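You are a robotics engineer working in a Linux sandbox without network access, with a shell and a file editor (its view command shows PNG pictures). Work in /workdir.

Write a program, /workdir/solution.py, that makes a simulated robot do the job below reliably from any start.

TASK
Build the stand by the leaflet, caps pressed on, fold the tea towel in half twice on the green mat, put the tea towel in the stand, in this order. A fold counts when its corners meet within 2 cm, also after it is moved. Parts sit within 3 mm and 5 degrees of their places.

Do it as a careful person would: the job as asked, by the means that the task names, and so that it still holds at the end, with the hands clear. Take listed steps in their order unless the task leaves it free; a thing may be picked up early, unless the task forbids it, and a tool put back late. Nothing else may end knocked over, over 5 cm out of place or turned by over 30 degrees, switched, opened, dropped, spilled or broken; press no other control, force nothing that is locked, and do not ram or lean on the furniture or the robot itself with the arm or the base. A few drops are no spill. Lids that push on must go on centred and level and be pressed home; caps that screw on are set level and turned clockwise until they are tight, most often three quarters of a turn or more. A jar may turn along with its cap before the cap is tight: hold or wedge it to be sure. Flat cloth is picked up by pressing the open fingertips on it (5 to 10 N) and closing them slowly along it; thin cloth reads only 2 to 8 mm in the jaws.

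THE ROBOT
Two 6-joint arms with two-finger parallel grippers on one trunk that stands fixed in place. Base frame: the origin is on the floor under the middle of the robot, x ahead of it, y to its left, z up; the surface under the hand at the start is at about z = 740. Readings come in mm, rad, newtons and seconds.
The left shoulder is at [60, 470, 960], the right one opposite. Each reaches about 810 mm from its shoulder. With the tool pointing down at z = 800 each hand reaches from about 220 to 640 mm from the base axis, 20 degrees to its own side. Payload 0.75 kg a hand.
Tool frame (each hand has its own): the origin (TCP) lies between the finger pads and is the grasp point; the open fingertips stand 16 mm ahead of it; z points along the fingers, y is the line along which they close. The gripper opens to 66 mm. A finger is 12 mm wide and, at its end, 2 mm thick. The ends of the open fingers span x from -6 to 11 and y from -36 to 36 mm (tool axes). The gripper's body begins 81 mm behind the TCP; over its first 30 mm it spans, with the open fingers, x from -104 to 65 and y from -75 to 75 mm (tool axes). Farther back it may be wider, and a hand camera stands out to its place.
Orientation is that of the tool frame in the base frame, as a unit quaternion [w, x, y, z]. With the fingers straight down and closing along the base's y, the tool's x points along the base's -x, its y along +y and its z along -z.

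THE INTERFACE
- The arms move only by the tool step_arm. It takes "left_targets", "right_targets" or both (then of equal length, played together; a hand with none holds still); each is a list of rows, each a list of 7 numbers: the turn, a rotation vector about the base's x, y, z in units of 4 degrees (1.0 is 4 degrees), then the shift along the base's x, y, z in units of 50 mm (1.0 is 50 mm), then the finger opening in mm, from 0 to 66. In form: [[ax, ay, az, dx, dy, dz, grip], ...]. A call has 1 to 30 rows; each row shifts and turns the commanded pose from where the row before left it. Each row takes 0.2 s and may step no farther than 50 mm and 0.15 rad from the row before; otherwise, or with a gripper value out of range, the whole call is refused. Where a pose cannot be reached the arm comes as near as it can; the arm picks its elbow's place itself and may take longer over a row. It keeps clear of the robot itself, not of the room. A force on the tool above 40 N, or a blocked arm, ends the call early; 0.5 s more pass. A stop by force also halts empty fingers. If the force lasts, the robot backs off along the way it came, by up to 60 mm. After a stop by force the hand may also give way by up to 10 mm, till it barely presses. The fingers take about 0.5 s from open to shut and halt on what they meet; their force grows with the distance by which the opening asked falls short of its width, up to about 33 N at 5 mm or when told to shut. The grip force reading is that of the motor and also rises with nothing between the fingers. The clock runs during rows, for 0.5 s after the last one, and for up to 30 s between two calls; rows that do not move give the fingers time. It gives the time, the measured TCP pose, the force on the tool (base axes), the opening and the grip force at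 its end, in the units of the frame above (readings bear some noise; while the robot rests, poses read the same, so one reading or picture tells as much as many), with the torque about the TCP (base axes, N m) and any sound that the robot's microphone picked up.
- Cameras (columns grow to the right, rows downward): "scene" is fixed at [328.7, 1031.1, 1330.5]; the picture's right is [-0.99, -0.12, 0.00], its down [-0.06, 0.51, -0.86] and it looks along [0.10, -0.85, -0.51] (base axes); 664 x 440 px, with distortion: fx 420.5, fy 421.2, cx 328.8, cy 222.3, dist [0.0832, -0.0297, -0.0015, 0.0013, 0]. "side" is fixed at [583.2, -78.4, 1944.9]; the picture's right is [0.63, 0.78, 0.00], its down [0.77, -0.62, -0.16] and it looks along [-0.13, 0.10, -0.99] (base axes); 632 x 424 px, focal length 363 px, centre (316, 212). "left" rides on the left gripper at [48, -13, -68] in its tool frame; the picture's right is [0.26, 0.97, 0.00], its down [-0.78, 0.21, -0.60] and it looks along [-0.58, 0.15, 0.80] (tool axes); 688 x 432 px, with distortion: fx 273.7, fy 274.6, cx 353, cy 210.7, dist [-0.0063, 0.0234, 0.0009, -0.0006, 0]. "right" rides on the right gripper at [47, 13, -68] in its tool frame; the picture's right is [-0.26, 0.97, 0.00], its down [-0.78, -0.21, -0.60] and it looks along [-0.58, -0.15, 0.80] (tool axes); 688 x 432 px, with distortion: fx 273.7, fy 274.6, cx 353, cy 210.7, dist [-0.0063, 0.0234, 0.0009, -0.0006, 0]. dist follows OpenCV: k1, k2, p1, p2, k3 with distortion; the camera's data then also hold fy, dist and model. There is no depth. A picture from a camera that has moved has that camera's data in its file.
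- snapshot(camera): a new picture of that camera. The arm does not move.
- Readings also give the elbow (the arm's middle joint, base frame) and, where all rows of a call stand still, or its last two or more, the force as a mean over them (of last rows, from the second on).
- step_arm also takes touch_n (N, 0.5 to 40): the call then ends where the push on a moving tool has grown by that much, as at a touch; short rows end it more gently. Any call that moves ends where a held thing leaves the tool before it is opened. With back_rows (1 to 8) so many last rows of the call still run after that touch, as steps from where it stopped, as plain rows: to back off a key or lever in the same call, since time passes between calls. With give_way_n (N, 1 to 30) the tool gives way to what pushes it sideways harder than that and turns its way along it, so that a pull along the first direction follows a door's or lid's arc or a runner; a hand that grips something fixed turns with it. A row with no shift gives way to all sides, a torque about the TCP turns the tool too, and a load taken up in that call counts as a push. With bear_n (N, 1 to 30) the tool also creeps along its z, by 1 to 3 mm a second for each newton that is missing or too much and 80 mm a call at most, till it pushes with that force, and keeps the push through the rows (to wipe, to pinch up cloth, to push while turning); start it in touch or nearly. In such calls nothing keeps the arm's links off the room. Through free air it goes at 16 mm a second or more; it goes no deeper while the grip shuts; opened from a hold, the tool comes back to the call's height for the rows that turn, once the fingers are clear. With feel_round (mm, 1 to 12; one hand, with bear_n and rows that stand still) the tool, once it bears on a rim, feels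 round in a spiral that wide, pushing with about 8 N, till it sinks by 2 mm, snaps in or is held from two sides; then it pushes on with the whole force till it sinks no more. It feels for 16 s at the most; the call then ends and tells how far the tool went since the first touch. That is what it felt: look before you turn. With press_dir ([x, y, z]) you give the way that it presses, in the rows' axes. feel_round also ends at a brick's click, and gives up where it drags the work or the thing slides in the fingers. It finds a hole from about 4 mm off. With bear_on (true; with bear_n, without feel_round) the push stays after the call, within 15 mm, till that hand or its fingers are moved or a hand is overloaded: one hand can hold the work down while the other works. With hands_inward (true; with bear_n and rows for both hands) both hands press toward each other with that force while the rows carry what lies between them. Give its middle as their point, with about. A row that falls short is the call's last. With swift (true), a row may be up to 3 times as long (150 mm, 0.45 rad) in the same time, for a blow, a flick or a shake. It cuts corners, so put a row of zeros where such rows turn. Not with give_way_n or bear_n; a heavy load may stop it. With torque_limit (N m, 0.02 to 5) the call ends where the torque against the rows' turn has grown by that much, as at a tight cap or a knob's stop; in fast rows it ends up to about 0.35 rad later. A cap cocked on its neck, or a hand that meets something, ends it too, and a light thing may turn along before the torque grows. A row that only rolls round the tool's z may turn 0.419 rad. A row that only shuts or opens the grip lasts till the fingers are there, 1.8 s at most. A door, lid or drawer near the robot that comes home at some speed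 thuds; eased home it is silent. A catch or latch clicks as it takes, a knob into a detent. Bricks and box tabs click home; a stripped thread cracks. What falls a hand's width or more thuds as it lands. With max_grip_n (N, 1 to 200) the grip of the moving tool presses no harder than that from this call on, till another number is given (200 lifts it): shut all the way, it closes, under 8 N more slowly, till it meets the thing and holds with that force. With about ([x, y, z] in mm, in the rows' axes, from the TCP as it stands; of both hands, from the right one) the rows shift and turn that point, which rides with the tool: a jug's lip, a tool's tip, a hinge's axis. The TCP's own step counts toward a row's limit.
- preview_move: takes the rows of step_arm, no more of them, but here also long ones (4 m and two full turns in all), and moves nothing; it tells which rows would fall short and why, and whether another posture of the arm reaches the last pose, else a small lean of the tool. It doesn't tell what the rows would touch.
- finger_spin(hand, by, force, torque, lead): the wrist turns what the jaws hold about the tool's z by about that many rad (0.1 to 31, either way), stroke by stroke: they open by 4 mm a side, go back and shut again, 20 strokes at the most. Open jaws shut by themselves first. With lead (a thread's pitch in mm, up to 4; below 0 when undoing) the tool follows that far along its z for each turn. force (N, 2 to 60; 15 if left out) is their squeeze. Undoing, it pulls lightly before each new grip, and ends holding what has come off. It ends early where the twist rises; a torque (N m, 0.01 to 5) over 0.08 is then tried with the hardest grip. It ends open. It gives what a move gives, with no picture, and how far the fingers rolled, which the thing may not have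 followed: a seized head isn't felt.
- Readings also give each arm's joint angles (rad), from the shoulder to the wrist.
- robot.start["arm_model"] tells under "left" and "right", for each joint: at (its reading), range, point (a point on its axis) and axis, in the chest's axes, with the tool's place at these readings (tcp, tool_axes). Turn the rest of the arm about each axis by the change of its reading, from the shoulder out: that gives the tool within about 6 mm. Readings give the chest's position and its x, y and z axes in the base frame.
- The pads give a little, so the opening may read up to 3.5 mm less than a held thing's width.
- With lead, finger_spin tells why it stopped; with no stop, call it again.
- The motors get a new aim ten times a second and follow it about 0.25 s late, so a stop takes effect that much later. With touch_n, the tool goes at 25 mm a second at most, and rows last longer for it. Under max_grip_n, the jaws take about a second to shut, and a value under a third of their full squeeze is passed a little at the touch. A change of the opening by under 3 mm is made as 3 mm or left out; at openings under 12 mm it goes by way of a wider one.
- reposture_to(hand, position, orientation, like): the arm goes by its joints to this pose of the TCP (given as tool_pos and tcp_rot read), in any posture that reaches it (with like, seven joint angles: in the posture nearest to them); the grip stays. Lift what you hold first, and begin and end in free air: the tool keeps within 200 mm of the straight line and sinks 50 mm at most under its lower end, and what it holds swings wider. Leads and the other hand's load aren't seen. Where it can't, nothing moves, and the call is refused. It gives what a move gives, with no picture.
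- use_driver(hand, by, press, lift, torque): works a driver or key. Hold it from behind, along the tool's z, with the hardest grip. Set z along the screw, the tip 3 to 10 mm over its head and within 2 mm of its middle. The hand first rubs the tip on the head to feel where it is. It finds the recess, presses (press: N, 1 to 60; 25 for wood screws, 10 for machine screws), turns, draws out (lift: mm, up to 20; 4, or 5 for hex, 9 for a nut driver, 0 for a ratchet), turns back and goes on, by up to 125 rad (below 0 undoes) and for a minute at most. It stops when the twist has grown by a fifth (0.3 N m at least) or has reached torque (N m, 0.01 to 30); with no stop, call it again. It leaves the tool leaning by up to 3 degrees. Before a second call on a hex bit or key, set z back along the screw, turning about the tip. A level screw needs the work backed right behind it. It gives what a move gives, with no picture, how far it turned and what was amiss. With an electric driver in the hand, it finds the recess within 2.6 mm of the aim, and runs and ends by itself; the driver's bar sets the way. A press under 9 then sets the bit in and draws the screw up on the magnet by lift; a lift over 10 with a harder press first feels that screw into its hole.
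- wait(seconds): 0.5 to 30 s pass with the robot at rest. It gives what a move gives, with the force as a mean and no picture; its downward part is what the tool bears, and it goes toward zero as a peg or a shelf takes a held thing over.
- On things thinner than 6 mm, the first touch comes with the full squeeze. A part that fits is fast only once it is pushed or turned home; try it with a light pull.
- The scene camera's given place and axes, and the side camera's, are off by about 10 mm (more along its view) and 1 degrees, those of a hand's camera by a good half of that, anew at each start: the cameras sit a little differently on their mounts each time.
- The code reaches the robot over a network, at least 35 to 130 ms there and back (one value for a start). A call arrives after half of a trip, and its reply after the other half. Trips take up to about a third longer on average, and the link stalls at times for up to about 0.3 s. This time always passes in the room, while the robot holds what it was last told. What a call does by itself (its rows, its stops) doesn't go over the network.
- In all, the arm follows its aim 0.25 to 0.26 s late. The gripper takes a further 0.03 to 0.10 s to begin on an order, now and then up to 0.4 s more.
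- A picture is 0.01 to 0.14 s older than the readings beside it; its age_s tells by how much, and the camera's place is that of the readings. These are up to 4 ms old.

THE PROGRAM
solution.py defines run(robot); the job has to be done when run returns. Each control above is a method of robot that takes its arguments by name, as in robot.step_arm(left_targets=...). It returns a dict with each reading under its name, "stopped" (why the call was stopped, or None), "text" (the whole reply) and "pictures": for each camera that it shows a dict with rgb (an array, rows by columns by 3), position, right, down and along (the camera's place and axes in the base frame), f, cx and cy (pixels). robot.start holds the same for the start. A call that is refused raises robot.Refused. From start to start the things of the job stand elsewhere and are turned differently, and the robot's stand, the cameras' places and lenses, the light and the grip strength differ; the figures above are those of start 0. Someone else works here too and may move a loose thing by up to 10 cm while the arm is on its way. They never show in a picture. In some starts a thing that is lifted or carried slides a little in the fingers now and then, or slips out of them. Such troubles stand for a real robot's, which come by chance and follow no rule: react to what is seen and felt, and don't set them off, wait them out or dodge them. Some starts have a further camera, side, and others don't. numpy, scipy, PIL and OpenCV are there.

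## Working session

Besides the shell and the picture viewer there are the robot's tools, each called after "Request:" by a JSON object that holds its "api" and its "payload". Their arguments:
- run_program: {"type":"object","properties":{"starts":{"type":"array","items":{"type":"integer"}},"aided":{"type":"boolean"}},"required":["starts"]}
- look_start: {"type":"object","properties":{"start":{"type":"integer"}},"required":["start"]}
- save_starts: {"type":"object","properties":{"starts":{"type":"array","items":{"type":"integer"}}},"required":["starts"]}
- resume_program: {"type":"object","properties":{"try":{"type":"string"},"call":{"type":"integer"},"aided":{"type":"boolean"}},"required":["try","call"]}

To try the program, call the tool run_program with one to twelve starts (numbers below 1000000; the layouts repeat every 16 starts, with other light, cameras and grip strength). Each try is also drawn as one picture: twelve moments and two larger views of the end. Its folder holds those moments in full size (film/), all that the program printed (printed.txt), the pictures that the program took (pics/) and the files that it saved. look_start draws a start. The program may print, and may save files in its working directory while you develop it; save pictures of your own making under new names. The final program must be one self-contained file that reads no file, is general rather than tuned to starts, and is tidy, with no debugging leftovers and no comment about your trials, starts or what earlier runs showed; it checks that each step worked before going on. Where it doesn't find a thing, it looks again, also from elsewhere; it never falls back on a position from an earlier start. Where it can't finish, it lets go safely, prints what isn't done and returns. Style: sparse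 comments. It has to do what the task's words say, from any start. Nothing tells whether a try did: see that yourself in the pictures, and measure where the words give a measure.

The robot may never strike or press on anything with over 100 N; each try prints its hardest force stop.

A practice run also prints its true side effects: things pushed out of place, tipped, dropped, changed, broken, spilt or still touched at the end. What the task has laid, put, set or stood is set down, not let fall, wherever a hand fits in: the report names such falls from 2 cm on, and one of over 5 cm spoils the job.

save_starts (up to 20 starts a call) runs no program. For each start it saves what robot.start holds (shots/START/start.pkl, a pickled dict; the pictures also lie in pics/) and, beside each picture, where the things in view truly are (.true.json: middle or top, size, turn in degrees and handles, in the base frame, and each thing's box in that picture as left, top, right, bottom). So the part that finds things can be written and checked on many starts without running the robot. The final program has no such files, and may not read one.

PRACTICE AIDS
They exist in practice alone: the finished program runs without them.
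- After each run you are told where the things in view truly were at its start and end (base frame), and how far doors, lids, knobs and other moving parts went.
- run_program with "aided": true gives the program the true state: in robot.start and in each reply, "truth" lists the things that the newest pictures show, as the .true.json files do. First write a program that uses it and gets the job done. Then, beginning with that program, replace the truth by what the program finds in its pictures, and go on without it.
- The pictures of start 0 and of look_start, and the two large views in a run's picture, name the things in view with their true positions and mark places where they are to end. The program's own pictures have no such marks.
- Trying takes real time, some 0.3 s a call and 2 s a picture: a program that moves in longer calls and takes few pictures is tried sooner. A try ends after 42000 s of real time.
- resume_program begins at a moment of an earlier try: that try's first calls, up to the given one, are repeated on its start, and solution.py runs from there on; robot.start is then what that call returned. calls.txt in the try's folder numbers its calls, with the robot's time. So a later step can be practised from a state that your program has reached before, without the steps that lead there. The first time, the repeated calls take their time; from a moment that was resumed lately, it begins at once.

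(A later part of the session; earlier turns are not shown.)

Request:
{"api": "run_program", "payload": {"starts": [0,4,7,13,3,6,16,20,25,29,24,31], "aided": true}}

```text
start 0: the program ran to its end; ended at 410 s after 256 calls; force stops 0; side effects: none; picture: runs/130_start0/film.png
truly, at the start (base frame, mm): stand middle [499.0, -344.0, 779.0], turned -98.0 degrees; long slat middle [328.0, 432.0, 754.0], turned -87.0 degrees; long slat middle [371.0, 435.0, 754.0], turned -87.0 degrees; long slat middle [414.0, 437.0, 754.0], turned -87.0 degrees; long slat middle [457.0, 440.0, 754.0], turned -87.0 degrees; short slat middle [497.0, 482.0, 754.0], turned -87.0 degrees; short slat middle [540.0, 484.0, 754.0], turned -87.0 degrees; short slat middle [583.0, 486.0, 754.0], turned -87.0 degrees; short slat middle [628.0, 520.0, 754.0], turned 86.0 degrees; price board middle [499.0, -344.0, 778.0], turned -98.0 degrees; dowel cap middle [514.0, 295.0, 758.0], turned -160.0 degrees; dowel cap middle [628.0, 310.0, 758.0], turned -46.0 degrees; tea towel middle [433.0, 32.0, 741.0], its own corners [[327.0, 261.0, 741.0], [262.0, -134.0, 733.0], [532.0, -190.0, 741.0], [599.0, 205.0, 741.0]], 100% lying open; green mat top [485.0, 30.0, 740.0], turned -90.0 degrees; stand top [499.0, -344.0, 752.0], turned -98.0 degrees
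truly, at the end (base frame, mm): stand middle [499.0, -344.0, 779.0], turned -98.0 degrees; long slat middle [328.0, 432.0, 754.0], turned -87.0 degrees; long slat middle [371.0, 435.0, 754.0], turned -87.0 degrees; long slat middle [414.0, 437.0, 754.0], turned -87.0 degrees; long slat middle [457.0, 440.0, 754.0], turned -87.0 degrees; short slat middle [497.0, 482.0, 754.0], turned -87.0 degrees; short slat middle [540.0, 484.0, 754.0], turned -87.0 degrees; short slat middle [583.0, 486.0, 754.0], turned -87.0 degrees; short slat middle [628.0, 520.0, 754.0], turned 86.0 degrees; price board middle [499.0, -344.0, 778.0], turned -98.0 degrees; dowel cap middle [514.0, 295.0, 758.0], turned -160.0 degrees; dowel cap middle [628.0, 310.0, 758.0], turned -46.0 degrees; tea towel middle [363.0, 38.0, 745.0], its own corners [[439.0, 120.0, 741.0], [426.0, 126.0, 746.0], [434.0, 134.0, 744.0], [430.0, 124.0, 743.0]], 27% lying open; green mat top [485.0, 30.0, 740.0], turned -90.0 degrees; stand top [499.0, -344.0, 752.0], turned -98.0 degrees; slat board middle [478.0, 441.0, 744.0], turned -87.0 degrees

start 4: the program ran to its end; ended at 470 s after 295 calls; force stops 0; side effects: none; picture: runs/130_start4/film.png
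truly, at the start (base frame, mm): stand middle [430.0, -313.0, 779.0], turned -94.0 degrees; long slat middle [283.0, 462.0, 754.0], turned -87.0 degrees; long slat middle [326.0, 464.0, 754.0], turned -87.0 degrees; long slat middle [368.0, 467.0, 754.0], turned -87.0 degrees; long slat middle [411.0, 469.0, 754.0], turned -87.0 degrees; short slat middle [452.0, 511.0, 754.0], turned -87.0 degrees; short slat middle [494.0, 514.0, 754.0], turned -87.0 degrees; short slat middle [537.0, 516.0, 754.0], turned -87.0 degrees; short slat middle [580.0, 518.0, 754.0], turned -87.0 degrees; price board middle [430.0, -313.0, 778.0], turned -94.0 degrees; dowel cap middle [518.0, 356.0, 758.0], turned 86.0 degrees; dowel cap middle [741.0, 383.0, 749.0], turned -113.0 degrees; tea towel middle [420.0, 69.0, 741.0], its own corners [[259.0, 263.0, 741.0], [296.0, -135.0, 741.0], [572.0, -121.0, 741.0], [535.0, 279.0, 741.0]], 100% lying open; green mat top [435.0, 30.0, 740.0], turned -90.0 degrees; stand top [430.0, -313.0, 752.0], turned -94.0 degrees; slat board middle [433.0, 470.0, 744.0], turned -87.0 degrees
truly, at the end (base frame, mm): stand middle [430.0, -313.0, 779.0], turned -94.0 degrees; long slat middle [283.0, 462.0, 754.0], turned -87.0 degrees; long slat middle [326.0, 464.0, 754.0], turned -87.0 degrees; long slat middle [368.0, 467.0, 754.0], turned -87.0 degrees; long slat middle [411.0, 469.0, 754.0], turned -87.0 degrees; short slat middle [452.0, 511.0, 754.0], turned -87.0 degrees; short slat middle [494.0, 514.0, 754.0], turned -87.0 degrees; short slat middle [537.0, 516.0, 754.0], turned -87.0 degrees; short slat middle [580.0, 518.0, 754.0], turned -87.0 degrees; price board middle [430.0, -313.0, 778.0], turned -94.0 degrees; dowel cap middle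 [518.0, 356.0, 758.0], turned 86.0 degrees; dowel cap middle [741.0, 383.0, 749.0], turned -113.0 degrees; tea towel middle [367.0, 58.0, 745.0], its own corners [[444.0, 142.0, 741.0], [432.0, 145.0, 754.0], [445.0, 155.0, 744.0], [432.0, 143.0, 743.0]], 27% lying open; green mat top [435.0, 30.0, 740.0], turned -90.0 degrees; stand top [430.0, -313.0, 752.0], turned -94.0 degrees; slat board middle [433.0, 470.0, 744.0], turned -87.0 degrees

start 7: the program ran to its end; ended at 396 s after 255 calls; force stops 0; side effects: none; picture: runs/130_start7/film.png
truly, at the start (base frame, mm): stand middle [449.0, -460.0, 779.0], turned -70.0 degrees; long slat middle [282.0, 308.0, 754.0], turned -89.0 degrees; long slat middle [325.0, 309.0, 754.0], turned -89.0 degrees; long slat middle [368.0, 309.0, 754.0], turned -89.0 degrees; long slat middle [411.0, 310.0, 754.0], turned -89.0 degrees; short slat middle [453.0, 350.0, 754.0], turned -89.0 degrees; short slat middle [496.0, 351.0, 754.0], turned -89.0 degrees; short slat middle [539.0, 351.0, 754.0], turned -89.0 degrees; short slat middle [745.0, 324.0, 745.0], turned -96.0 degrees; price board middle [449.0, -460.0, 778.0], turned -70.0 degrees; dowel cap middle [508.0, 181.0, 758.0], turned -2.0 degrees; dowel cap middle [688.0, 157.0, 749.0], turned 123.0 degrees; tea towel middle [411.0, -118.0, 741.0], its own corners [[320.0, 117.0, 741.0], [229.0, -273.0, 741.0], [496.0, -346.0, 741.0], [588.0, 44.0, 741.0]], 100% lying open; green mat top [435.0, -120.0, 740.0], turned -90.0 degrees; stand top [449.0, -460.0, 752.0], turned -70.0 degrees; slat board middle [432.0, 310.0, 744.0], turned -89.0 degrees
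truly, at the end (base frame, mm): stand middle [449.0, -460.0, 779.0], turned -70.0 degrees; long slat middle [282.0, 308.0, 754.0], turned -89.0 degrees; long slat middle [325.0, 309.0, 754.0], turned -89.0 degrees; long slat middle [368.0, 309.0, 754.0], turned -89.0 degrees; long slat middle [411.0, 310.0, 754.0], turned -89.0 degrees; short slat middle [453.0, 350.0, 754.0], turned -89.0 degrees; short slat middle [496.0, 351.0, 754.0], turned -89.0 degrees; short slat middle [539.0, 351.0, 754.0], turned -89.0 degrees; short slat middle [745.0, 324.0, 745.0], turned -96.0 degrees; price board middle [449.0, -460.0, 778.0], turned -70.0 degrees; dowel cap middle [508.0, 181.0, 758.0], turned -2.0 degrees; dowel cap middle [688.0, 157.0, 749.0], turned 123.0 degrees; tea towel middle [363.0, -71.0, 745.0], its own corners [[441.0, 14.0, 741.0], [425.0, 14.0, 752.0], [435.0, 25.0, 745.0], [437.0, 12.0, 743.0]], 28% lying open; green mat top [435.0, -120.0, 740.0], turned -90.0 degrees; stand top [449.0, -460.0, 752.0], turned -70.0 degrees; slat board middle [432.0, 310.0, 744.0], turned -89.0 degrees

start 13: the program ran to its end; ended at 399 s after 259 calls; force stops 0; side effects: none; picture: runs/130_start13/film.png
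truly, at the start (base frame, mm): stand middle [410.0, -343.0, 779.0], turned -89.0 degrees; long slat middle [281.0, 477.0, 754.0], turned -93.0 degrees; long slat middle [324.0, 475.0, 754.0], turned -93.0 degrees; long slat middle [367.0, 472.0, 754.0], turned -93.0 degrees; long slat middle [409.0, 470.0, 754.0], turned -93.0 degrees; short slat middle [746.0, 437.0, 745.0], turned 68.0 degrees; short slat middle [497.0, 506.0, 754.0], turned -93.0 degrees; short slat middle [539.0, 504.0, 754.0], turned -93.0 degrees; short slat middle [582.0, 502.0, 754.0], turned -93.0 degrees; price board middle [410.0, -343.0, 778.0], turned -89.0 degrees; dowel cap middle [452.0, 323.0, 758.0], turned -36.0 degrees; dowel cap middle [568.0, 324.0, 758.0], turned 119.0 degrees; tea towel middle [412.0, -16.0, 741.0], its own corners [[233.0, 162.0, 741.0], [308.0, -231.0, 742.0], [582.0, -190.0, 741.0], [507.0, 205.0, 741.0]], 100% lying open; green mat top [435.0, 30.0, 740.0], turned -90.0 degrees; stand top [410.0, -343.0, 752.0], turned -89.0 degrees; slat board middle [431.0, 469.0, 744.0], turned -93.0 degrees
truly, at the end (base frame, mm): stand middle [410.0, -343.0, 779.0], turned -89.0 degrees; long slat middle [281.0, 477.0, 754.0], turned -93.0 degrees; long slat middle [324.0, 475.0, 754.0], turned -93.0 degrees; long slat middle [367.0, 472.0, 754.0], turned -93.0 degrees; long slat middle [409.0, 470.0, 754.0], turned -93.0 degrees; short slat middle [746.0, 437.0, 745.0], turned 68.0 degrees; short slat middle [497.0, 506.0, 754.0], turned -93.0 degrees; short slat middle [539.0, 504.0, 754.0], turned -93.0 degrees; short slat middle [582.0, 502.0, 754.0], turned -93.0 degrees; price board middle [410.0, -343.0, 778.0], turned -89.0 degrees; dowel cap middle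 [452.0, 323.0, 758.0], turned -36.0 degrees; dowel cap middle [568.0, 324.0, 758.0], turned 119.0 degrees; tea towel middle [362.0, 36.0, 745.0], its own corners [[442.0, 119.0, 741.0], [426.0, 122.0, 746.0], [436.0, 131.0, 745.0], [433.0, 120.0, 743.0]], 27% lying open; green mat top [435.0, 30.0, 740.0], turned -90.0 degrees; stand top [410.0, -343.0, 752.0], turned -89.0 degrees; slat board middle [431.0, 469.0, 744.0], turned -93.0 degrees

start 3: the program ran to its end; ended at 499 s after 324 calls; force stops 0; side effects: none; picture: runs/130_start3/film.png
truly, at the start (base frame, mm): stand middle [405.0, -316.0, 779.0], turned -94.0 degrees; long slat middle [285.0, 445.0, 754.0], turned -90.0 degrees; long slat middle [328.0, 445.0, 754.0], turned -90.0 degrees; long slat middle [371.0, 445.0, 754.0], turned -90.0 degrees; long slat middle [413.0, 445.0, 754.0], turned -90.0 degrees; short slat middle [456.0, 485.0, 754.0], turned -90.0 degrees; short slat middle [499.0, 485.0, 754.0], turned -90.0 degrees; short slat middle [542.0, 485.0, 754.0], turned -90.0 degrees; short slat middle [621.0, 513.0, 751.0], turned -103.0 degrees; price board middle [405.0, -316.0, 778.0], turned -94.0 degrees; dowel cap middle [459.0, 288.0, 758.0], turned 162.0 degrees; dowel cap middle [674.0, 352.0, 749.0], turned -136.0 degrees; tea towel middle [377.0, 69.0, 740.0], its own corners [[295.0, 304.0, 760.0], [210.0, -77.0, 705.0], [453.0, -162.0, 741.0], [559.0, 224.0, 741.0]], 100% lying open; green mat top [435.0, 30.0, 740.0], turned -90.0 degrees; stand top [405.0, -316.0, 752.0], turned -94.0 degrees; slat board middle [435.0, 445.0, 744.0], turned -90.0 degrees
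truly, at the end (base frame, mm): stand middle [405.0, -316.0, 779.0], turned -94.0 degrees; long slat middle [285.0, 445.0, 754.0], turned -90.0 degrees; long slat middle [328.0, 445.0, 754.0], turned -90.0 degrees; long slat middle [371.0, 445.0, 754.0], turned -90.0 degrees; long slat middle [413.0, 445.0, 754.0], turned -90.0 degrees; short slat middle [456.0, 485.0, 754.0], turned -90.0 degrees; short slat middle [499.0, 485.0, 754.0], turned -90.0 degrees; short slat middle [542.0, 485.0, 754.0], turned -90.0 degrees; short slat middle [621.0, 513.0, 751.0], turned -103.0 degrees; price board middle [405.0, -316.0, 778.0], turned -94.0 degrees; dowel cap middle [459.0, 288.0, 758.0], turned 162.0 degrees; dowel cap middle [674.0, 352.0, 749.0], turned -136.0 degrees; tea towel middle [375.0, 93.0, 746.0], its own corners [[438.0, 202.0, 741.0], [370.0, 95.0, 757.0], [430.0, 210.0, 746.0], [438.0, 182.0, 744.0]], 29% lying open; green mat top [435.0, 30.0, 740.0], turned -90.0 degrees; stand top [405.0, -316.0, 752.0], turned -94.0 degrees; slat board middle [435.0, 445.0, 744.0], turned -90.0 degrees

start 6: the program ran to its end; ended at 401 s after 260 calls; force stops 0; side effects: none; picture: runs/130_start6/film.png
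truly, at the start (base frame, mm): stand middle [431.0, -323.0, 779.0], turned -76.0 degrees; long slat middle [296.0, 456.0, 754.0], turned -89.0 degrees; long slat middle [339.0, 457.0, 754.0], turned -89.0 degrees; long slat middle [382.0, 378.0, 754.0], turned 90.0 degrees; long slat middle [424.0, 458.0, 754.0], turned -89.0 degrees; short slat middle [467.0, 499.0, 754.0], turned -89.0 degrees; short slat middle [513.0, 545.0, 754.0], turned 90.0 degrees; short slat middle [552.0, 500.0, 754.0], turned -89.0 degrees; short slat middle [674.0, 524.0, 745.0], turned 80.0 degrees; price board middle [431.0, -323.0, 778.0], turned -76.0 degrees; dowel cap middle [503.0, 283.0, 751.0], turned 13.0 degrees; dowel cap middle [606.0, 349.0, 758.0], turned -93.0 degrees; tea towel middle [361.0, 25.0, 740.0], its own corners [[247.0, 251.0, 741.0], [213.0, -147.0, 708.0], [467.0, -194.0, 741.0], [520.0, 204.0, 741.0]], 100% lying open; green mat top [435.0, 30.0, 740.0], turned -90.0 degrees; stand top [431.0, -323.0, 752.0], turned -76.0 degrees
truly, at the end (base frame, mm): stand middle [431.0, -323.0, 779.0], turned -76.0 degrees; long slat middle [296.0, 456.0, 754.0], turned -89.0 degrees; long slat middle [339.0, 457.0, 754.0], turned -89.0 degrees; long slat middle [380.0, 425.0, 754.0], turned 91.0 degrees; long slat middle [424.0, 458.0, 754.0], turned -89.0 degrees; short slat middle [467.0, 499.0, 754.0], turned -89.0 degrees; short slat middle [513.0, 545.0, 754.0], turned 90.0 degrees; short slat middle [552.0, 500.0, 754.0], turned -89.0 degrees; short slat middle [674.0, 524.0, 745.0], turned 80.0 degrees; price board middle [431.0, -323.0, 778.0], turned -76.0 degrees; dowel cap middle [503.0, 283.0, 751.0], turned 13.0 degrees; dowel cap middle [606.0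, 349.0, 758.0], turned -93.0 degrees; tea towel middle [365.0, 60.0, 745.0], its own corners [[451.0, 136.0, 741.0], [443.0, 141.0, 755.0], [442.0, 147.0, 741.0], [415.0, 151.0, 741.0]], 27% lying open; green mat top [435.0, 30.0, 740.0], turned -90.0 degrees; stand top [431.0, -323.0, 752.0], turned -76.0 degrees; slat board middle [446.0, 459.0, 744.0], turned -89.0 degrees

start 16: the program ran to its end; ended at 407 s after 264 calls; force stops 0; side effects: none; picture: runs/130_start16/film.png
truly, at the start (base frame, mm): stand middle [499.0, -344.0, 779.0], turned -98.0 degrees; long slat middle [328.0, 432.0, 754.0], turned -87.0 degrees; long slat middle [371.0, 435.0, 754.0], turned -87.0 degrees; long slat middle [414.0, 437.0, 754.0], turned -87.0 degrees; long slat middle [457.0, 440.0, 754.0], turned -87.0 degrees; short slat middle [497.0, 482.0, 754.0], turned -87.0 degrees; short slat middle [540.0, 484.0, 754.0], turned -87.0 degrees; short slat middle [583.0, 486.0, 754.0], turned -87.0 degrees; short slat middle [628.0, 520.0, 754.0], turned 86.0 degrees; price board middle [499.0, -344.0, 778.0], turned -98.0 degrees; dowel cap middle [514.0, 295.0, 758.0], turned -160.0 degrees; dowel cap middle [628.0, 310.0, 758.0], turned -46.0 degrees; tea towel middle [433.0, 32.0, 741.0], its own corners [[327.0, 261.0, 741.0], [262.0, -134.0, 733.0], [532.0, -190.0, 741.0], [599.0, 205.0, 741.0]], 100% lying open; green mat top [485.0, 30.0, 740.0], turned -90.0 degrees; stand top [499.0, -344.0, 752.0], turned -98.0 degrees
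truly, at the end (base frame, mm): stand middle [499.0, -344.0, 779.0], turned -98.0 degrees; long slat middle [328.0, 432.0, 754.0], turned -87.0 degrees; long slat middle [371.0, 435.0, 754.0], turned -87.0 degrees; long slat middle [414.0, 437.0, 754.0], turned -87.0 degrees; long slat middle [457.0, 440.0, 754.0], turned -87.0 degrees; short slat middle [497.0, 482.0, 754.0], turned -87.0 degrees; short slat middle [540.0, 484.0, 754.0], turned -87.0 degrees; short slat middle [583.0, 486.0, 754.0], turned -87.0 degrees; short slat middle [628.0, 520.0, 754.0], turned 86.0 degrees; price board middle [499.0, -344.0, 778.0], turned -98.0 degrees; dowel cap middle [514.0, 295.0, 758.0], turned -160.0 degrees; dowel cap middle [628.0, 310.0, 758.0], turned -46.0 degrees; tea towel middle [357.0, 41.0, 745.0], its own corners [[428.0, 128.0, 741.0], [418.0, 129.0, 749.0], [428.0, 135.0, 746.0], [423.0, 133.0, 742.0]], 27% lying open; green mat top [485.0, 30.0, 740.0], turned -90.0 degrees; stand top [499.0, -344.0, 752.0], turned -98.0 degrees; slat board middle [478.0, 441.0, 744.0], turned -87.0 degrees

start 20: the program ran to its end; ended at 411 s after 255 calls; force stops 0; side effects: none; picture: runs/130_start20/film.png
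truly, at the start (base frame, mm): stand middle [430.0, -313.0, 779.0], turned -94.0 degrees; long slat middle [283.0, 462.0, 754.0], turned -87.0 degrees; long slat middle [326.0, 464.0, 754.0], turned -87.0 degrees; long slat middle [368.0, 467.0, 754.0], turned -87.0 degrees; long slat middle [411.0, 469.0, 754.0], turned -87.0 degrees; short slat middle [452.0, 511.0, 754.0], turned -87.0 degrees; short slat middle [494.0, 514.0, 754.0], turned -87.0 degrees; short slat middle [537.0, 516.0, 754.0], turned -87.0 degrees; short slat middle [580.0, 518.0, 754.0], turned -87.0 degrees; price board middle [430.0, -313.0, 778.0], turned -94.0 degrees; dowel cap middle [518.0, 356.0, 758.0], turned 86.0 degrees; dowel cap middle [741.0, 383.0, 749.0], turned -113.0 degrees; tea towel middle [420.0, 69.0, 741.0], its own corners [[259.0, 263.0, 741.0], [296.0, -135.0, 741.0], [572.0, -121.0, 741.0], [535.0, 279.0, 741.0]], 100% lying open; green mat top [435.0, 30.0, 740.0], turned -90.0 degrees; stand top [430.0, -313.0, 752.0], turned -94.0 degrees; slat board middle [433.0, 470.0, 744.0], turned -87.0 degrees
truly, at the end (base frame, mm): stand middle [430.0, -313.0, 779.0], turned -94.0 degrees; long slat middle [283.0, 462.0, 754.0], turned -87.0 degrees; long slat middle [326.0, 464.0, 754.0], turned -87.0 degrees; long slat middle [368.0, 467.0, 754.0], turned -87.0 degrees; long slat middle [411.0, 469.0, 754.0], turned -87.0 degrees; short slat middle [452.0, 511.0, 754.0], turned -87.0 degrees; short slat middle [494.0, 514.0, 754.0], turned -87.0 degrees; short slat middle [537.0, 516.0, 754.0], turned -87.0 degrees; short slat middle [580.0, 518.0, 754.0], turned -87.0 degrees; price board middle [430.0, -313.0, 778.0], turned -94.0 degrees; dowel cap middle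 [518.0, 356.0, 758.0], turned 86.0 degrees; dowel cap middle [741.0, 383.0, 749.0], turned -113.0 degrees; tea towel middle [355.0, 76.0, 745.0], its own corners [[430.0, 154.0, 741.0], [415.0, 174.0, 746.0], [432.0, 178.0, 745.0], [422.0, 155.0, 743.0]], 28% lying open; green mat top [435.0, 30.0, 740.0], turned -90.0 degrees; stand top [430.0, -313.0, 752.0], turned -94.0 degrees; slat board middle [433.0, 470.0, 744.0], turned -87.0 degrees

start 25: the program ran to its end; ended at 413 s after 270 calls; force stops 0; side effects: none; picture: runs/130_start25/film.png
truly, at the start (base frame, mm): stand middle [501.0, -383.0, 779.0], turned -77.0 degrees; long slat middle [338.0, 394.0, 754.0], turned -93.0 degrees; long slat middle [381.0, 392.0, 754.0], turned -93.0 degrees; long slat middle [423.0, 390.0, 754.0], turned -93.0 degrees; long slat middle [466.0, 388.0, 754.0], turned -93.0 degrees; short slat middle [511.0, 426.0, 754.0], turned -93.0 degrees; short slat middle [754.0, 363.0, 745.0], turned 103.0 degrees; short slat middle [596.0, 421.0, 754.0], turned -93.0 degrees; short slat middle [639.0, 419.0, 754.0], turned -93.0 degrees; price board middle [501.0, -383.0, 778.0], turned -77.0 degrees; dowel cap middle [548.0, 357.0, 758.0], turned 177.0 degrees; dowel cap middle [642.0, 241.0, 758.0], turned -170.0 degrees; tea towel middle [525.0, -4.0, 741.0], its own corners [[364.0, 190.0, 741.0], [401.0, -208.0, 741.0], [677.0, -194.0, 741.0], [640.0, 206.0, 741.0]], 100% lying open; green mat top [485.0, -20.0, 740.0], turned -90.0 degrees; stand top [501.0, -383.0, 752.0], turned -77.0 degrees; slat board middle [488.0, 387.0, 744.0], turned -93.0 degrees
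truly, at the end (base frame, mm): stand middle [501.0, -383.0, 779.0], turned -77.0 degrees; long slat middle [338.0, 394.0, 754.0], turned -93.0 degrees; long slat middle [381.0, 392.0, 754.0], turned -93.0 degrees; long slat middle [423.0, 390.0, 754.0], turned -93.0 degrees; long slat middle [466.0, 388.0, 754.0], turned -93.0 degrees; short slat middle [511.0, 426.0, 754.0], turned -93.0 degrees; short slat middle [754.0, 363.0, 745.0], turned 103.0 degrees; short slat middle [596.0, 421.0, 754.0], turned -93.0 degrees; short slat middle [639.0, 419.0, 754.0], turned -93.0 degrees; price board middle [501.0, -383.0, 778.0], turned -77.0 degrees; dowel cap middle [548.0, 357.0, 758.0], turned 177.0 degrees; dowel cap middle [642.0, 241.0, 758.0], turned -170.0 degrees; tea towel middle [378.0, 4.0, 745.0], its own corners [[451.0, 90.0, 741.0], [441.0, 90.0, 753.0], [450.0, 103.0, 744.0], [444.0, 92.0, 743.0]], 27% lying open; green mat top [485.0, -20.0, 740.0], turned -90.0 degrees; stand top [501.0, -383.0, 752.0], turned -77.0 degrees; slat board middle [488.0, 387.0, 744.0], turned -93.0 degrees

start 29: the program ran to its end; ended at 401 s after 258 calls; force stops 0; side effects: none; picture: runs/130_start29/film.png
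truly, at the start (base frame, mm): stand middle [410.0, -343.0, 779.0], turned -89.0 degrees; long slat middle [281.0, 477.0, 754.0], turned -93.0 degrees; long slat middle [324.0, 475.0, 754.0], turned -93.0 degrees; long slat middle [367.0, 472.0, 754.0], turned -93.0 degrees; long slat middle [409.0, 470.0, 754.0], turned -93.0 degrees; short slat middle [746.0, 437.0, 745.0], turned 68.0 degrees; short slat middle [497.0, 506.0, 754.0], turned -93.0 degrees; short slat middle [539.0, 504.0, 754.0], turned -93.0 degrees; short slat middle [582.0, 502.0, 754.0], turned -93.0 degrees; price board middle [410.0, -343.0, 778.0], turned -89.0 degrees; dowel cap middle [452.0, 323.0, 758.0], turned -36.0 degrees; dowel cap middle [568.0, 324.0, 758.0], turned 119.0 degrees; tea towel middle [412.0, -16.0, 741.0], its own corners [[233.0, 162.0, 741.0], [308.0, -231.0, 742.0], [582.0, -190.0, 741.0], [507.0, 205.0, 741.0]], 100% lying open; green mat top [435.0, 30.0, 740.0], turned -90.0 degrees; stand top [410.0, -343.0, 752.0], turned -89.0 degrees
truly, at the end (base frame, mm): stand middle [410.0, -343.0, 779.0], turned -89.0 degrees; long slat middle [281.0, 477.0, 754.0], turned -93.0 degrees; long slat middle [324.0, 475.0, 754.0], turned -93.0 degrees; long slat middle [367.0, 472.0, 754.0], turned -93.0 degrees; long slat middle [409.0, 470.0, 754.0], turned -93.0 degrees; short slat middle [746.0, 437.0, 745.0], turned 68.0 degrees; short slat middle [497.0, 506.0, 754.0], turned -93.0 degrees; short slat middle [539.0, 504.0, 754.0], turned -93.0 degrees; short slat middle [582.0, 502.0, 754.0], turned -93.0 degrees; price board middle [410.0, -343.0, 778.0], turned -89.0 degrees; dowel cap middle [452.0, 323.0, 758.0], turned -36.0 degrees; dowel cap middle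 [568.0, 324.0, 758.0], turned 119.0 degrees; tea towel middle [356.0, 43.0, 745.0], its own corners [[422.0, 134.0, 741.0], [415.0, 128.0, 762.0], [423.0, 144.0, 745.0], [413.0, 136.0, 743.0]], 28% lying open; green mat top [435.0, 30.0, 740.0], turned -90.0 degrees; stand top [410.0, -343.0, 752.0], turned -89.0 degrees; slat board middle [431.0, 469.0, 744.0], turned -93.0 degrees

start 24: the program ran to its end; ended at 459 s after 285 calls; force stops 0; side effects: none; picture: runs/130_start24/film.png
truly, at the start (base frame, mm): stand middle [429.0, -386.0, 779.0], turned -69.0 degrees; long slat middle [285.0, 395.0, 754.0], turned -90.0 degrees; long slat middle [328.0, 395.0, 754.0], turned -90.0 degrees; long slat middle [731.0, 381.0, 745.0], turned 57.0 degrees; long slat middle [413.0, 395.0, 754.0], turned -90.0 degrees; short slat middle [456.0, 435.0, 754.0], turned -90.0 degrees; short slat middle [500.0, 463.0, 754.0], turned -95.0 degrees; short slat middle [542.0, 435.0, 754.0], turned -90.0 degrees; short slat middle [584.0, 435.0, 754.0], turned -90.0 degrees; price board middle [429.0, -386.0, 778.0], turned -69.0 degrees; dowel cap middle [480.0, 270.0, 758.0], turned -90.0 degrees; dowel cap middle [523.0, 274.0, 758.0], turned 10.0 degrees; tea towel middle [408.0, -51.0, 741.0], its own corners [[208.0, 103.0, 737.0], [332.0, -278.0, 741.0], [599.0, -202.0, 741.0], [474.0, 179.0, 741.0]], 100% lying open; green mat top [435.0, -20.0, 740.0], turned -90.0 degrees; stand top [429.0, -386.0, 752.0], turned -69.0 degrees; slat board middle [435.0, 395.0, 744.0], turned -90.0 degrees
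truly, at the end (base frame, mm): stand middle [429.0, -386.0, 779.0], turned -69.0 degrees; long slat middle [285.0, 395.0, 754.0], turned -90.0 degrees; long slat middle [328.0, 395.0, 754.0], turned -90.0 degrees; long slat middle [731.0, 381.0, 745.0], turned 57.0 degrees; long slat middle [413.0, 395.0, 754.0], turned -90.0 degrees; short slat middle [456.0, 435.0, 754.0], turned -90.0 degrees; short slat middle [500.0, 463.0, 754.0], turned -95.0 degrees; short slat middle [542.0, 435.0, 754.0], turned -90.0 degrees; short slat middle [584.0, 435.0, 754.0], turned -90.0 degrees; price board middle [429.0, -386.0, 778.0], turned -69.0 degrees; dowel cap middle [480.0, 270.0, 758.0], turned -90.0 degrees; dowel cap middle [523.0, 274.0, 758.0], turned 10.0 degrees; tea towel middle [359.0, 22.0, 744.0], its own corners [[445.0, 98.0, 741.0], [423.0, 113.0, 746.0], [438.0, 113.0, 744.0], [433.0, 101.0, 743.0]], 28% lying open; green mat top [435.0, -20.0, 740.0], turned -90.0 degrees; stand top [429.0, -386.0, 752.0], turned -69.0 degrees; slat board middle [435.0, 395.0, 744.0], turned -90.0 degrees

start 31: the program ran to its end; ended at 431 s after 272 calls; force stops 0; side effects: none; picture: runs/130_start31/film.png
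truly, at the start (base frame, mm): stand middle [499.0, -368.0, 779.0], turned -113.0 degrees; long slat middle [344.0, 441.0, 754.0], turned -88.0 degrees; long slat middle [387.0, 443.0, 754.0], turned -88.0 degrees; long slat middle [429.0, 444.0, 754.0], turned -88.0 degrees; long slat middle [472.0, 445.0, 754.0], turned -88.0 degrees; short slat middle [514.0, 486.0, 754.0], turned -88.0 degrees; short slat middle [557.0, 487.0, 754.0], turned -88.0 degrees; short slat middle [604.0, 345.0, 754.0], turned -86.0 degrees; short slat middle [642.0, 490.0, 754.0], turned -88.0 degrees; price board middle [499.0, -368.0, 778.0], turned -113.0 degrees; dowel cap middle [540.0, 296.0, 758.0], turned -163.0 degrees; dowel cap middle [734.0, 379.0, 749.0], turned -129.0 degrees; tea towel middle [481.0, -11.0, 741.0], its own corners [[366.0, 214.0, 741.0], [316.0, -185.0, 741.0], [590.0, -229.0, 741.0], [640.0, 169.0, 741.0]], 100% lying open; green mat top [485.0, 30.0, 740.0], turned -90.0 degrees; stand top [499.0, -368.0, 752.0], turned -113.0 degrees; slat board middle [494.0, 446.0, 744.0], turned -88.0 degrees
truly, at the end (base frame, mm): stand middle [499.0, -368.0, 779.0], turned -113.0 degrees; long slat middle [344.0, 441.0, 754.0], turned -88.0 degrees; long slat middle [387.0, 443.0, 754.0], turned -88.0 degrees; long slat middle [429.0, 444.0, 754.0], turned -88.0 degrees; long slat middle [472.0, 445.0, 754.0], turned -88.0 degrees; short slat middle [514.0, 486.0, 754.0], turned -88.0 degrees; short slat middle [557.0, 487.0, 754.0], turned -88.0 degrees; short slat middle [604.0, 345.0, 754.0], turned -86.0 degrees; short slat middle [642.0, 490.0, 754.0], turned -88.0 degrees; price board middle [499.0, -368.0, 778.0], turned -113.0 degrees; dowel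 cap middle [540.0, 296.0, 758.0], turned -163.0 degrees; dowel cap middle [734.0, 379.0, 749.0], turned -129.0 degrees; tea towel middle [376.0, 99.0, 746.0], its own corners [[448.0, 178.0, 741.0], [434.0, 185.0, 758.0], [451.0, 193.0, 741.0], [438.0, 181.0, 743.0]], 27% lying open; green mat top [485.0, 30.0, 740.0], turned -90.0 degrees; stand top [499.0, -368.0, 752.0], turned -113.0 degrees; slat board middle [494.0, 446.0, 744.0], turned -88.0 degrees
Stopped at matching the corners: the layers of the towel do not lie on each other. Not done: matching the corners.
```

```bash
cd /workdir/dev && python3 t76.py 130; python3 t75.py 130; python3 t60.py laid1,jog2,done,jogged,patted 130 | cut -c1-330; ./lg.sh "TROUBLE\|OPEN " 130 | cut -c1-160
```

```text
s/130_start0 hang L -69  53 z28 R -47 -29 z31 | far -39 -82 | L  -8   4 R  15   9 w 136 137
/130_start13 hang L -62  55 z23 R -56 -32 z26 | far  12 -36 | L -10   2 R  15   8 w 138 138
/130_start16 hang L -69  57 z30 R -46 -30 z32 | far -61 -79 | L  -6   7 R  16  13 w 137 134
/130_start20 hang L -74  55 z24 R -49 -28 z26 | far  -4 -40 | L  -8   1 R  14   4 w 138 139
/130_start24 hang L -71  56 z22 R -51 -32 z20 | far  13 -35 | L -13   3 R  17  11 w 139 140
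/130_start25 hang L -46  57 z23 R -56 -31 z30 | far -34 -69 | L  -6   2 R  18  10 w 140 137
/130_start29 hang L -67  55 z23 R -50 -26 z22 | far  -4 -32 | L  -9   1 R  19  10 w 140 137
s/130_start3 hang L -73  57 z27 R -53 -30 z22 | far  22 -30 | L  -9   1 R  11   5 w 137 149
/130_start31 hang L -46  57 z23 R -50 -30 z31 | far -47 -75 | L -10   3 R  21  12 w 141 138
s/130_start4 hang L -57  55 z21 R -49 -26 z23 | far  16 -32 | L -11   1 R  13   6 w 136 139
s/130_start6 hang L -83  55 z26 R -52 -33 z26 | far  15 -40 | L -38  17 R  11  15 w 130 154
s/130_start7 hang L -50  57 z24 R -50 -26 z24 | far  19 -30 | L  -4   0 R  10   6 w 130 138
s/130_start0 Ry   9 pr   1.2 n1 op 3.2 lag  -3.0 | scooped L3  20 z  7 L4  26 z  6 | low  -72 z 14 | left  -52 z 19 | comb  13  14  14 L1mv  5 L4   5
/130_start13 Ry   8 pr   1.5 n2 op 3.8 lag  -2.8 | scooped L3  14 z  4 L4  26 z  0 | low  -74 z 10 | left  -50 z 27 | comb  12  12  12 L1mv  5 L4   3
/130_start16 Ry  13 pr   0.9 n3 op 7.2 lag  -2.2 | scooped L3  21 z 27 L4  34 z 21 | low  -61 z 40 | left  -18 z 31 | comb   6   7   7 L1mv  0 L4   2
/130_start20 Ry   4 pr  -1.1 n1 op 3.5 lag  -3.1 | scooped L3  13 z 16 L4  24 z  0 | low  -85 z 24 | left  -74 z  8 | comb  24  24  24 L1mv  0 L4  19
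/130_start24 Ry  11 pr  -0.3 n2 op 4.0 lag  -3.1 | scooped L3  17 z  7 L4  33 z  0 | low  -73 z 20 | left  -53 z 16 | comb  12  15  15 L1mv -9 L4  16
/130_start25 Ry  10 pr  -0.1 n1 op 3.2 lag  -2.4 | scooped L3  24 z  2 L4  25 z  0 | low  -71 z 18 | left  -54 z  7 | comb  13  13  13 L1mv  1 L4  -1
/130_start29 Ry  10 pr   0.7 n2 op 4.0 lag  -2.3 | scooped L3  16 z 12 L4  28 z  0 | low  -78 z 18 | left  -61 z 18 | comb  10  10  10 L1mv  6 L4  -7
s/130_start3 Ry   5 pr   0.5 n3 op 11.1 lag  -2.6 | scooped L3  14 z  0 L4  23 z  6 | low  -82 z  5 | left  -58 z  4 | comb   4   8   8 L1mv -1 L4 -106
/130_start31 Ry  12 pr   0.5 n2 op 4.6 lag  -2.3 | scooped L3  15 z 23 L4  28 z  7 | low  -82 z 16 | left  -53 z 22 | comb  11  10  15 L1mv 42 L4   7
s/130_start4 Ry   6 pr  -0.8 n2 op 3.5 lag  -4.1 | scooped L3  22 z  7 L4  21 z  0 | low  -71 z 17 | left  -60 z 17 | comb  12  12  12 L1mv  0 L4   1
s/130_start6 Ry  15 pr   0.7 n1 op 3.7 lag   0.8 | scooped L3  24 z 16 L4  28 z  3 | low  -72 z 24 | left  -54 z  3 | comb  10  11  11 L1mv  0 L4  -1
s/130_start7 Ry   6 pr   2.1 n1 op 4.8 lag  -1.9 | scooped L3  11 z 17 L4  27 z  0 | low  -71 z 38 | left  -41 z 32 | comb  10  11  11 L1mv  1 L4  -1
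130_start0    op 3.2   | laid1 L [-8  4] R [15  9] | jog2 L [-8  2] R [24  3] | done x  -8  -4 -12 y   4  14   5 z   2   3   5 w  15 | jogged x  -8  -4 -12 y   4  14   5 z   2   3   5 w  15 | patted x  -9  -5 -13 y   4  14   6 z   2   3   5 w  15
130_start3    op 11.1  | laid1 L [-9  1] R [11  5] | jog2 L [  1 -19] R [62 70] | done x   0  -8 -69 y -19   8 -106 z   4   7  16 w 130 | jogged x   0  -8 -69 y -19   8 -106 z   4   7  16 w 130 | patted x   0  -8 -68 y -20   8 -107 z   3   5  16 w 130
130_start4    op 3.5   | laid1 L [-11   1] R [13  6] | jog2 L [-12   0] R [28 -3] | done x -12   1 -11 y   1  12   1 z   2   4  12 w  18 | jogged x -12   1 -12 y   1  13   3 z   2   3  13 w  19 | patted x -12   1 -12 y   1  13   3 z   2   3  13 w  19
130_start6    op 3.7   | laid1 L [-38  17] R [11 15] | jog2 L [-35  13] R [44 -5] | done x -35  -9  -8 y  15  11  -1 z   0   0  25 w  40 | jogged x -35  -9  -8 y  15  11  -1 z   0   0  25 w  40 | patted x -36  -9  -8 y  15  11   5 z   0   0  14 w  39
130_start7    op 4.8   | laid1 L [-4  0] R [10  6] | jog2 L [-4 -2] R [ 19 -19] | done x  -4  -6 -17 y  -2  11  -1 z   2   4  14 w  22 | jogged x  -4  -6 -17 y  -2  11  -1 z   2   4  14 w  22 | patted x  -4  -6 -16 y  -2  11   0 z   2   4  11 w  19
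130_start13   op 3.8   | laid1 L [-10   2] R [15  8] | jog2 L [-9  1] R [-13 -22] | done x -10  -6 -16 y   1  12   3 z   2   5   7 w  18 | jogged x -10  -6 -16 y   1  12   3 z   2   5   7 w  18 | patted x  -9  -6 -16 y   1  12   3 z   2   4   5 w  17
130_start16   op 6.8   | laid1 L [-6  7] R [16 13] | jog2 L [-5  4] R [26 -3] | done x  -6  -1 -11 y   6   7   2 z   1   5   8 w  14 | jogged x  -6  -1 -11 y   6   7   2 z   1   5   8 w  14 | patted x  -5   0 -10 y   5   7   1 z   1   5   8 w  13
130_start20   op 3.5   | laid1 L [-8  1] R [14  4] | jog2 L [-8  0] R [ 22 -11] | done x  -8   2 -15 y   0  24  19 z   2   4   5 w  26 | jogged x  -8   2 -15 y   0  24  19 z   2   4   5 w  26 | patted x  -8   2 -15 y   1  24  20 z   2   4   5 w  25
130_start24   op 4.0   | laid1 L [-13   3] R [17 11] | jog2 L [-12   3] R [  6 -16] | done x -12  -7 -21 y   3  15  16 z   2   3   5 w  27 | jogged x -12  -7 -21 y   3  15  16 z   2   3   5 w  27 | patted x -12  -7 -22 y   3  15  15 z   2   3   5 w  27
130_start25   op 3.2   | laid1 L [-6  2] R [18 10] | jog2 L [-6  2] R [37 -1] | done x  -7   0 -10 y   2  13  -1 z   2   3  14 w  20 | jogged x  -7  -1 -10 y   1  13  -1 z   2   2  13 w  20 | patted x  -7  -1 -10 y   2  13   0 z   2   3  12 w  18
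130_start29   op 4.0   | laid1 L [-9  1] R [19 10] | jog2 L [-9  0] R [ -1 -11] | done x  -8   1  -7 y   1  10  -7 z   1   5  23 w  26 | jogged x  -8   1  -7 y   1  10  -7 z   1   5  23 w  26 | patted x  -9   1  -7 y   2  10  -6 z   2   4  21 w  25
130_start31   op 4.6   | laid1 L [-10   3] R [21 12] | jog2 L [-9  1] R [27 -3] | done x -10   3 -14 y   3  15   7 z   2   0  17 w  25
== 130_start0
== 130_start13
== 130_start16
== 130_start20
== 130_start24
== 130_start25
== 130_start29
== 130_start3
   STOP stopped in row 9 (left hand): the held thing left the tool; the commanded pose is now the measured one []
== 130_start31
   STOP stopped in row 13 (right hand): the held thing left the tool; the commanded pose is now the measured one []
== 130_start4
== 130_start6
== 130_start7
```

```bash
cd /workdir/dev && cat lib.py t70.py t68.py lg.sh t60.py
```

```text
import sys,glob,types,pickle,numpy as np,cv2
sol=types.ModuleType('sol'); sys.modules['sol']=sol
exec(compile(''.join(open(f).read() for f in sorted(glob.glob('/workdir/src/*.py'))),'/workdir/dev/_all.py','exec'),sol.__dict__)
open('/workdir/dev/_all.py','w').write(''.join(open(f).read() for f in sorted(glob.glob('/workdir/src/*.py'))))
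from sol import *
np.set_printoptions(precision=2,suppress=True,linewidth=200)
def start(s): return pickle.load(open(f'/workdir/shots/{s%16}/start.pkl','rb'))
def rundir(r): return glob.glob(f'/workdir/runs/{r}')[0] if '/' not in r else r
def records(r,kind=None):
    out=[]
    with open(rundir(r)+'/log.pkl','rb') as f:
        while True:
            try: e=pickle.load(f)
            except Exception: break
            if kind is None or e[0]==kind:
                un=lambda x: x if x.ndim==3 else cv2.imdecode(x,1)[...,::-1].copy()
                if e[0]=='shot': e[4]['rgb']=un(e[4]['rgb'])
                if e[0]=='peek': e=e[:3]+(un(e[3]),)
                out.append(e)
    return out
_S0=None
_T={}
def tints(r):
    if r not in _T:
        S=shots(r,'cal',False); _T[r]={}
        for h in ('left','right'):
            Q=[s for s in S if s.arm.name==h]
            if Q:
                for s in Q: s.arm=Q[0].arm
                balance(Q[0].arm,Q,np.array([430,0,741.])); _T[r][h]=Q[0].arm.tint
    return _T[r]
PAL=np.array([[0,0,0],[70,70,70],[255,0,0],[0,200,220],[0,130,0],[220,160,60],[255,255,255]],np.uint8)
def shots(r,tag=None,tint=True):
    global _S0
    _S0=_S0 or start(0); out=[]
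    E=records(r,'shot'); last={e[3]:e[5] for e in E}
    for _,n,t,h,pic,err,mount,op,truth in E:
        if not err.any(): err=last[h]
        if tag is not None and not t.startswith(tag): continue
        a=Arm(h,_S0); a.errors=err; a.mount=mount; a.opening=op
        a.tint=[e for e in E if e[3]==h][-1][4]['tint'] if 'tint' in pic else tints(r).get(h,a.tint) if tint else a.tint
        s=Shot(pic,a); s.tag=t; s.n=n; s.truth=truth; out.append(s)
    return out
def grid(ims,fn='/workdir/view/a.png',cols=2,scale=1,labels=None):
    ims=[np.ascontiguousarray(i if i.ndim==3 else np.dstack([i]*3)) for i in ims]
    if scale!=1: ims=[cv2.resize(i,None,fx=scale,fy=scale,interpolation=cv2.INTER_AREA if scale<1 else cv2.INTER_CUBIC) for i in ims]
    H=max(i.shape[0] for i in ims);W=max(i.shape[1] for i in ims)
    out=np.zeros((H*((len(ims)+cols-1)//cols),W*min(cols,len(ims)),3),np.uint8)
    for k,i in enumerate(ims):
        y,x=k//cols*H,k%cols*W; out[y:y+i.shape[0],x:x+i.shape[1]]=i
        if labels: cv2.putText(out,str(labels[k]),(x+3,y+14),0,0.5,(255,255,0),1)
    cv2.imwrite(fn,out[:,:,::-1])
def dots(im,uv,c=(0,255,0),r=1):
    for u in np.reshape(uv,(-1,2)):
        if np.abs(u).max()<3000: cv2.circle(im,(int(round(u[0]*16)),int(round(u[1]*16))),int(r*16),c,-1,cv2.LINE_AA,4)
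def truth_things(s):
    import json
    seen={}
    for f in glob.glob(f'/workdir/shots/{s%16}/pics/*.true.json'):
        for t in json.load(open(f))['things']: seen[(t['name'],tuple(t.get('centre',t.get('top'))))]=t
    return list(seen.values())
def overlay(s,things):
    im=s.rgb.copy()
    for t in things:
        if 'centre' not in t or 'yaw' not in t: continue
        T=frame(t['centre'],rz(rad(t['yaw'])))
        if 'slat' in t['name'] and 'board' not in t['name']:
            L=t['size'][0]/2; dots(im,s.project(apply(T,[[a*L,b*9,5.5] for a in(-1,1) for b in (-1,1)]+[[L-10,0,5.5],[10-L,0,5.5]])),(255,0,255))
        if t['name']=='stand':
            dots(im,s.project(apply(T,[[a*113,b*143,-27.5] for a in(-1,1) for b in (-1,1)]+[[a*100,b*130,z] for a in(-1,1) for b in (-1,1) for z in (-27.5,39.5)])),(0,0,255))
        if t['name']=='dowel cap': dots(im,s.project(apply(T,[[0,0,9.5]])),(0,255,0))
    return im
def peeks(r,cam='scene',box=None): 
    E=[e for e in records(r,'peek') if e[2]==cam]
    return [e[3] if box is None else e[3][box[1]:box[3],box[0]:box[2]] for e in E],[e[1] for e in E]
def draw_fit(im,shape,pose,s):
    c,m,p=edge_profiles(shape,pose,s,4)
    if not len(c): return im
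    o,w=edge_offsets(c,0.8); good=(np.abs(o)<1)&(w>0.4); k=im.shape[1]/s.rgb.shape[1]
    uv=(s.project(apply(pose,p))+0.5)*k-0.5
    dots(im,uv[good],(0,255,0),0.8); dots(im,uv[~good],(255,0,255),0.8); return im
def xyy(p): return np.r_[p[:3,3],deg(bearing(p[:3,0]))]
from lib import *
import os
# args RUN:call,call ; shows picture + classes
ims=[];lab=[]
for a in sys.argv[1:]:
    r,k=a.split(':')
    S={s.n:s for s in shots(r,None,tint=False)}
    for i in k.split(','):
        s=S[min(S,key=lambda n:abs(n-int(i)))]
        ims.append(s.rgb); lab.append(f'{r} {s.n} {s.tag}')
        if os.environ.get('C','1')=='1': ims.append(PAL[s.colours]); lab.append('')
grid(ims,cols=int(os.environ.get('COLS',2)),labels=lab,scale=float(os.environ.get('S',0.8)))
from lib import *
import os
ims=[];lab=[]
for a in sys.argv[1:]:
    r,tag,k=a.split(':')
    S=[s for s in shots(r,tag,tint=False) if s.tag==tag]
    for i in k.split(','):
        ims.append(S[int(i)].rgb); lab.append(f'{r} {tag} {i}')
grid(ims,cols=int(os.environ.get('COLS',2)),labels=lab,scale=float(os.environ.get('S',0.8)))
#!/bin/bash
pat=$1; shift
for r in "$@"; do for d in /workdir/runs/${r}*; do echo "== $(basename $d)"; grep -E "$pat|Error|Trouble|STOP" $d/log.txt | cut -c1-200; done; done
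# corners of layers L1..L4 in the fold's own axes (side, end), relative to their mean: tag RUN...
import re,sys,glob,numpy as np
tags=sys.argv[1].split(',')
for r in sys.argv[2:]:
  for d in sorted(glob.glob(f'/workdir/runs/{r}*'),key=lambda d:(d.split('start')[0],int(d.split('start')[1].split('_')[0]))):
    try: L=open(d+'/log.txt').read().split('\n')
    except: continue
    op=[l.split()[-1] for l in L if re.match(r'FAR \[',l)]
    out=f"{d.split('/')[-1]:13s} op {op[-1][:4] if op else '-':5s}"
    for tag in tags:
        P=[l for l in L if re.match(rf'PEEK \d+ {tag} ',l)]
        if not P: continue
        c=np.array(eval(P[-1].split()[3]),float)
        if np.linalg.norm(c[0]-c[1])>200: out+=f" | {tag} L {(c[3]-c[0])[:2].astype(int)} R {(c[2]-c[1])[:2].astype(int)}"; continue
        q=c[[0,3,2,1]]; w=max(np.linalg.norm(a-b) for a in c for b in c); q=q-q[0]
        f=lambda v:' '.join(f'{int(x):3d}' for x in v[1:])
        out+=f" | {tag} x {f(q[:,0])} y {f(q[:,1])} z {f(q[:,2])} w {w:3.0f}"
    print(out)
```

```bash
cd /workdir/dev && cat > t77.py <<'E'
# peeks: RUN:tag[:cam] ...
from lib import *
import os
ims=[];lab=[]
for a in sys.argv[1:]:
    r,tag,*cam=a.split(':'); cam=cam[0] if cam else 'left'
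    for tg in tag.split(','):
        E=[e for e in records(r,'peek') if e[1]==tg and e[2]==cam]
        if not E: continue
        im=E[-1][3]
        if 'B' in os.environ:
            b=eval(os.environ['B']); im=im[b[1]:b[3],b[0]:b[2]]
        ims.append(im); lab.append(f'{r} {tg}')
grid(ims,cols=int(os.environ.get('COLS',2)),labels=lab,scale=float(os.environ.get('S',0.8)))
E
B="(130,0,560,200)" S=1.1 COLS=3 python3 t77.py 130_start{0,4,6,7,13,16,20,24,25,29,3}:jogged 130_start31:done
```

```text
(no output)
```

View /workdir/view/a.png

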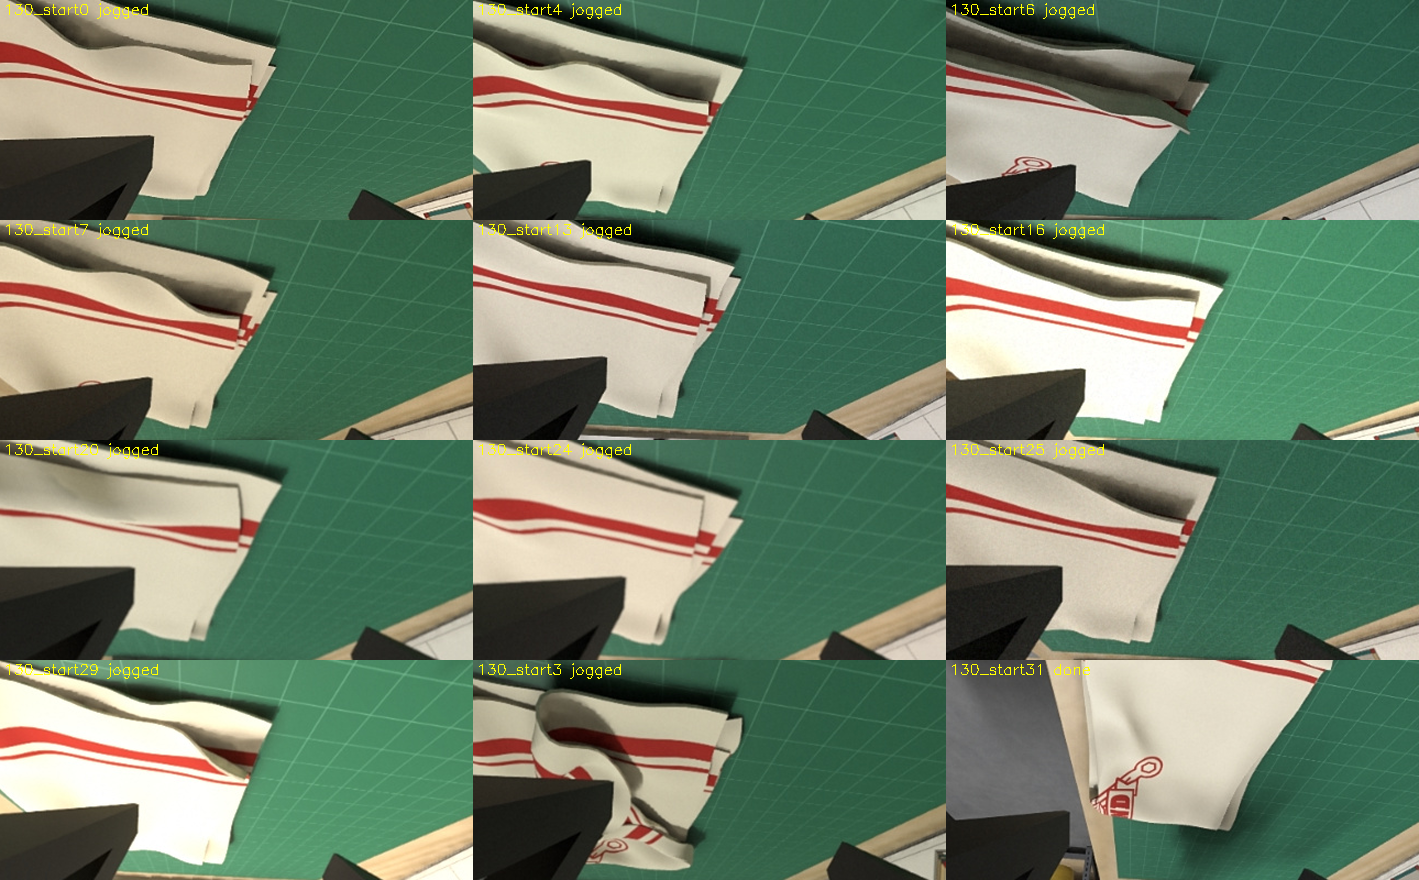

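```bash
cd /workdir/dev && S=0.7 COLS=3 python3 t68.py 130_start0:near1:0,1 130_start3:near1:0,1 130_start6:near1:0,1 129_start4:near1:0,1 129_start16:near1:0
```

```text
(no output)
```

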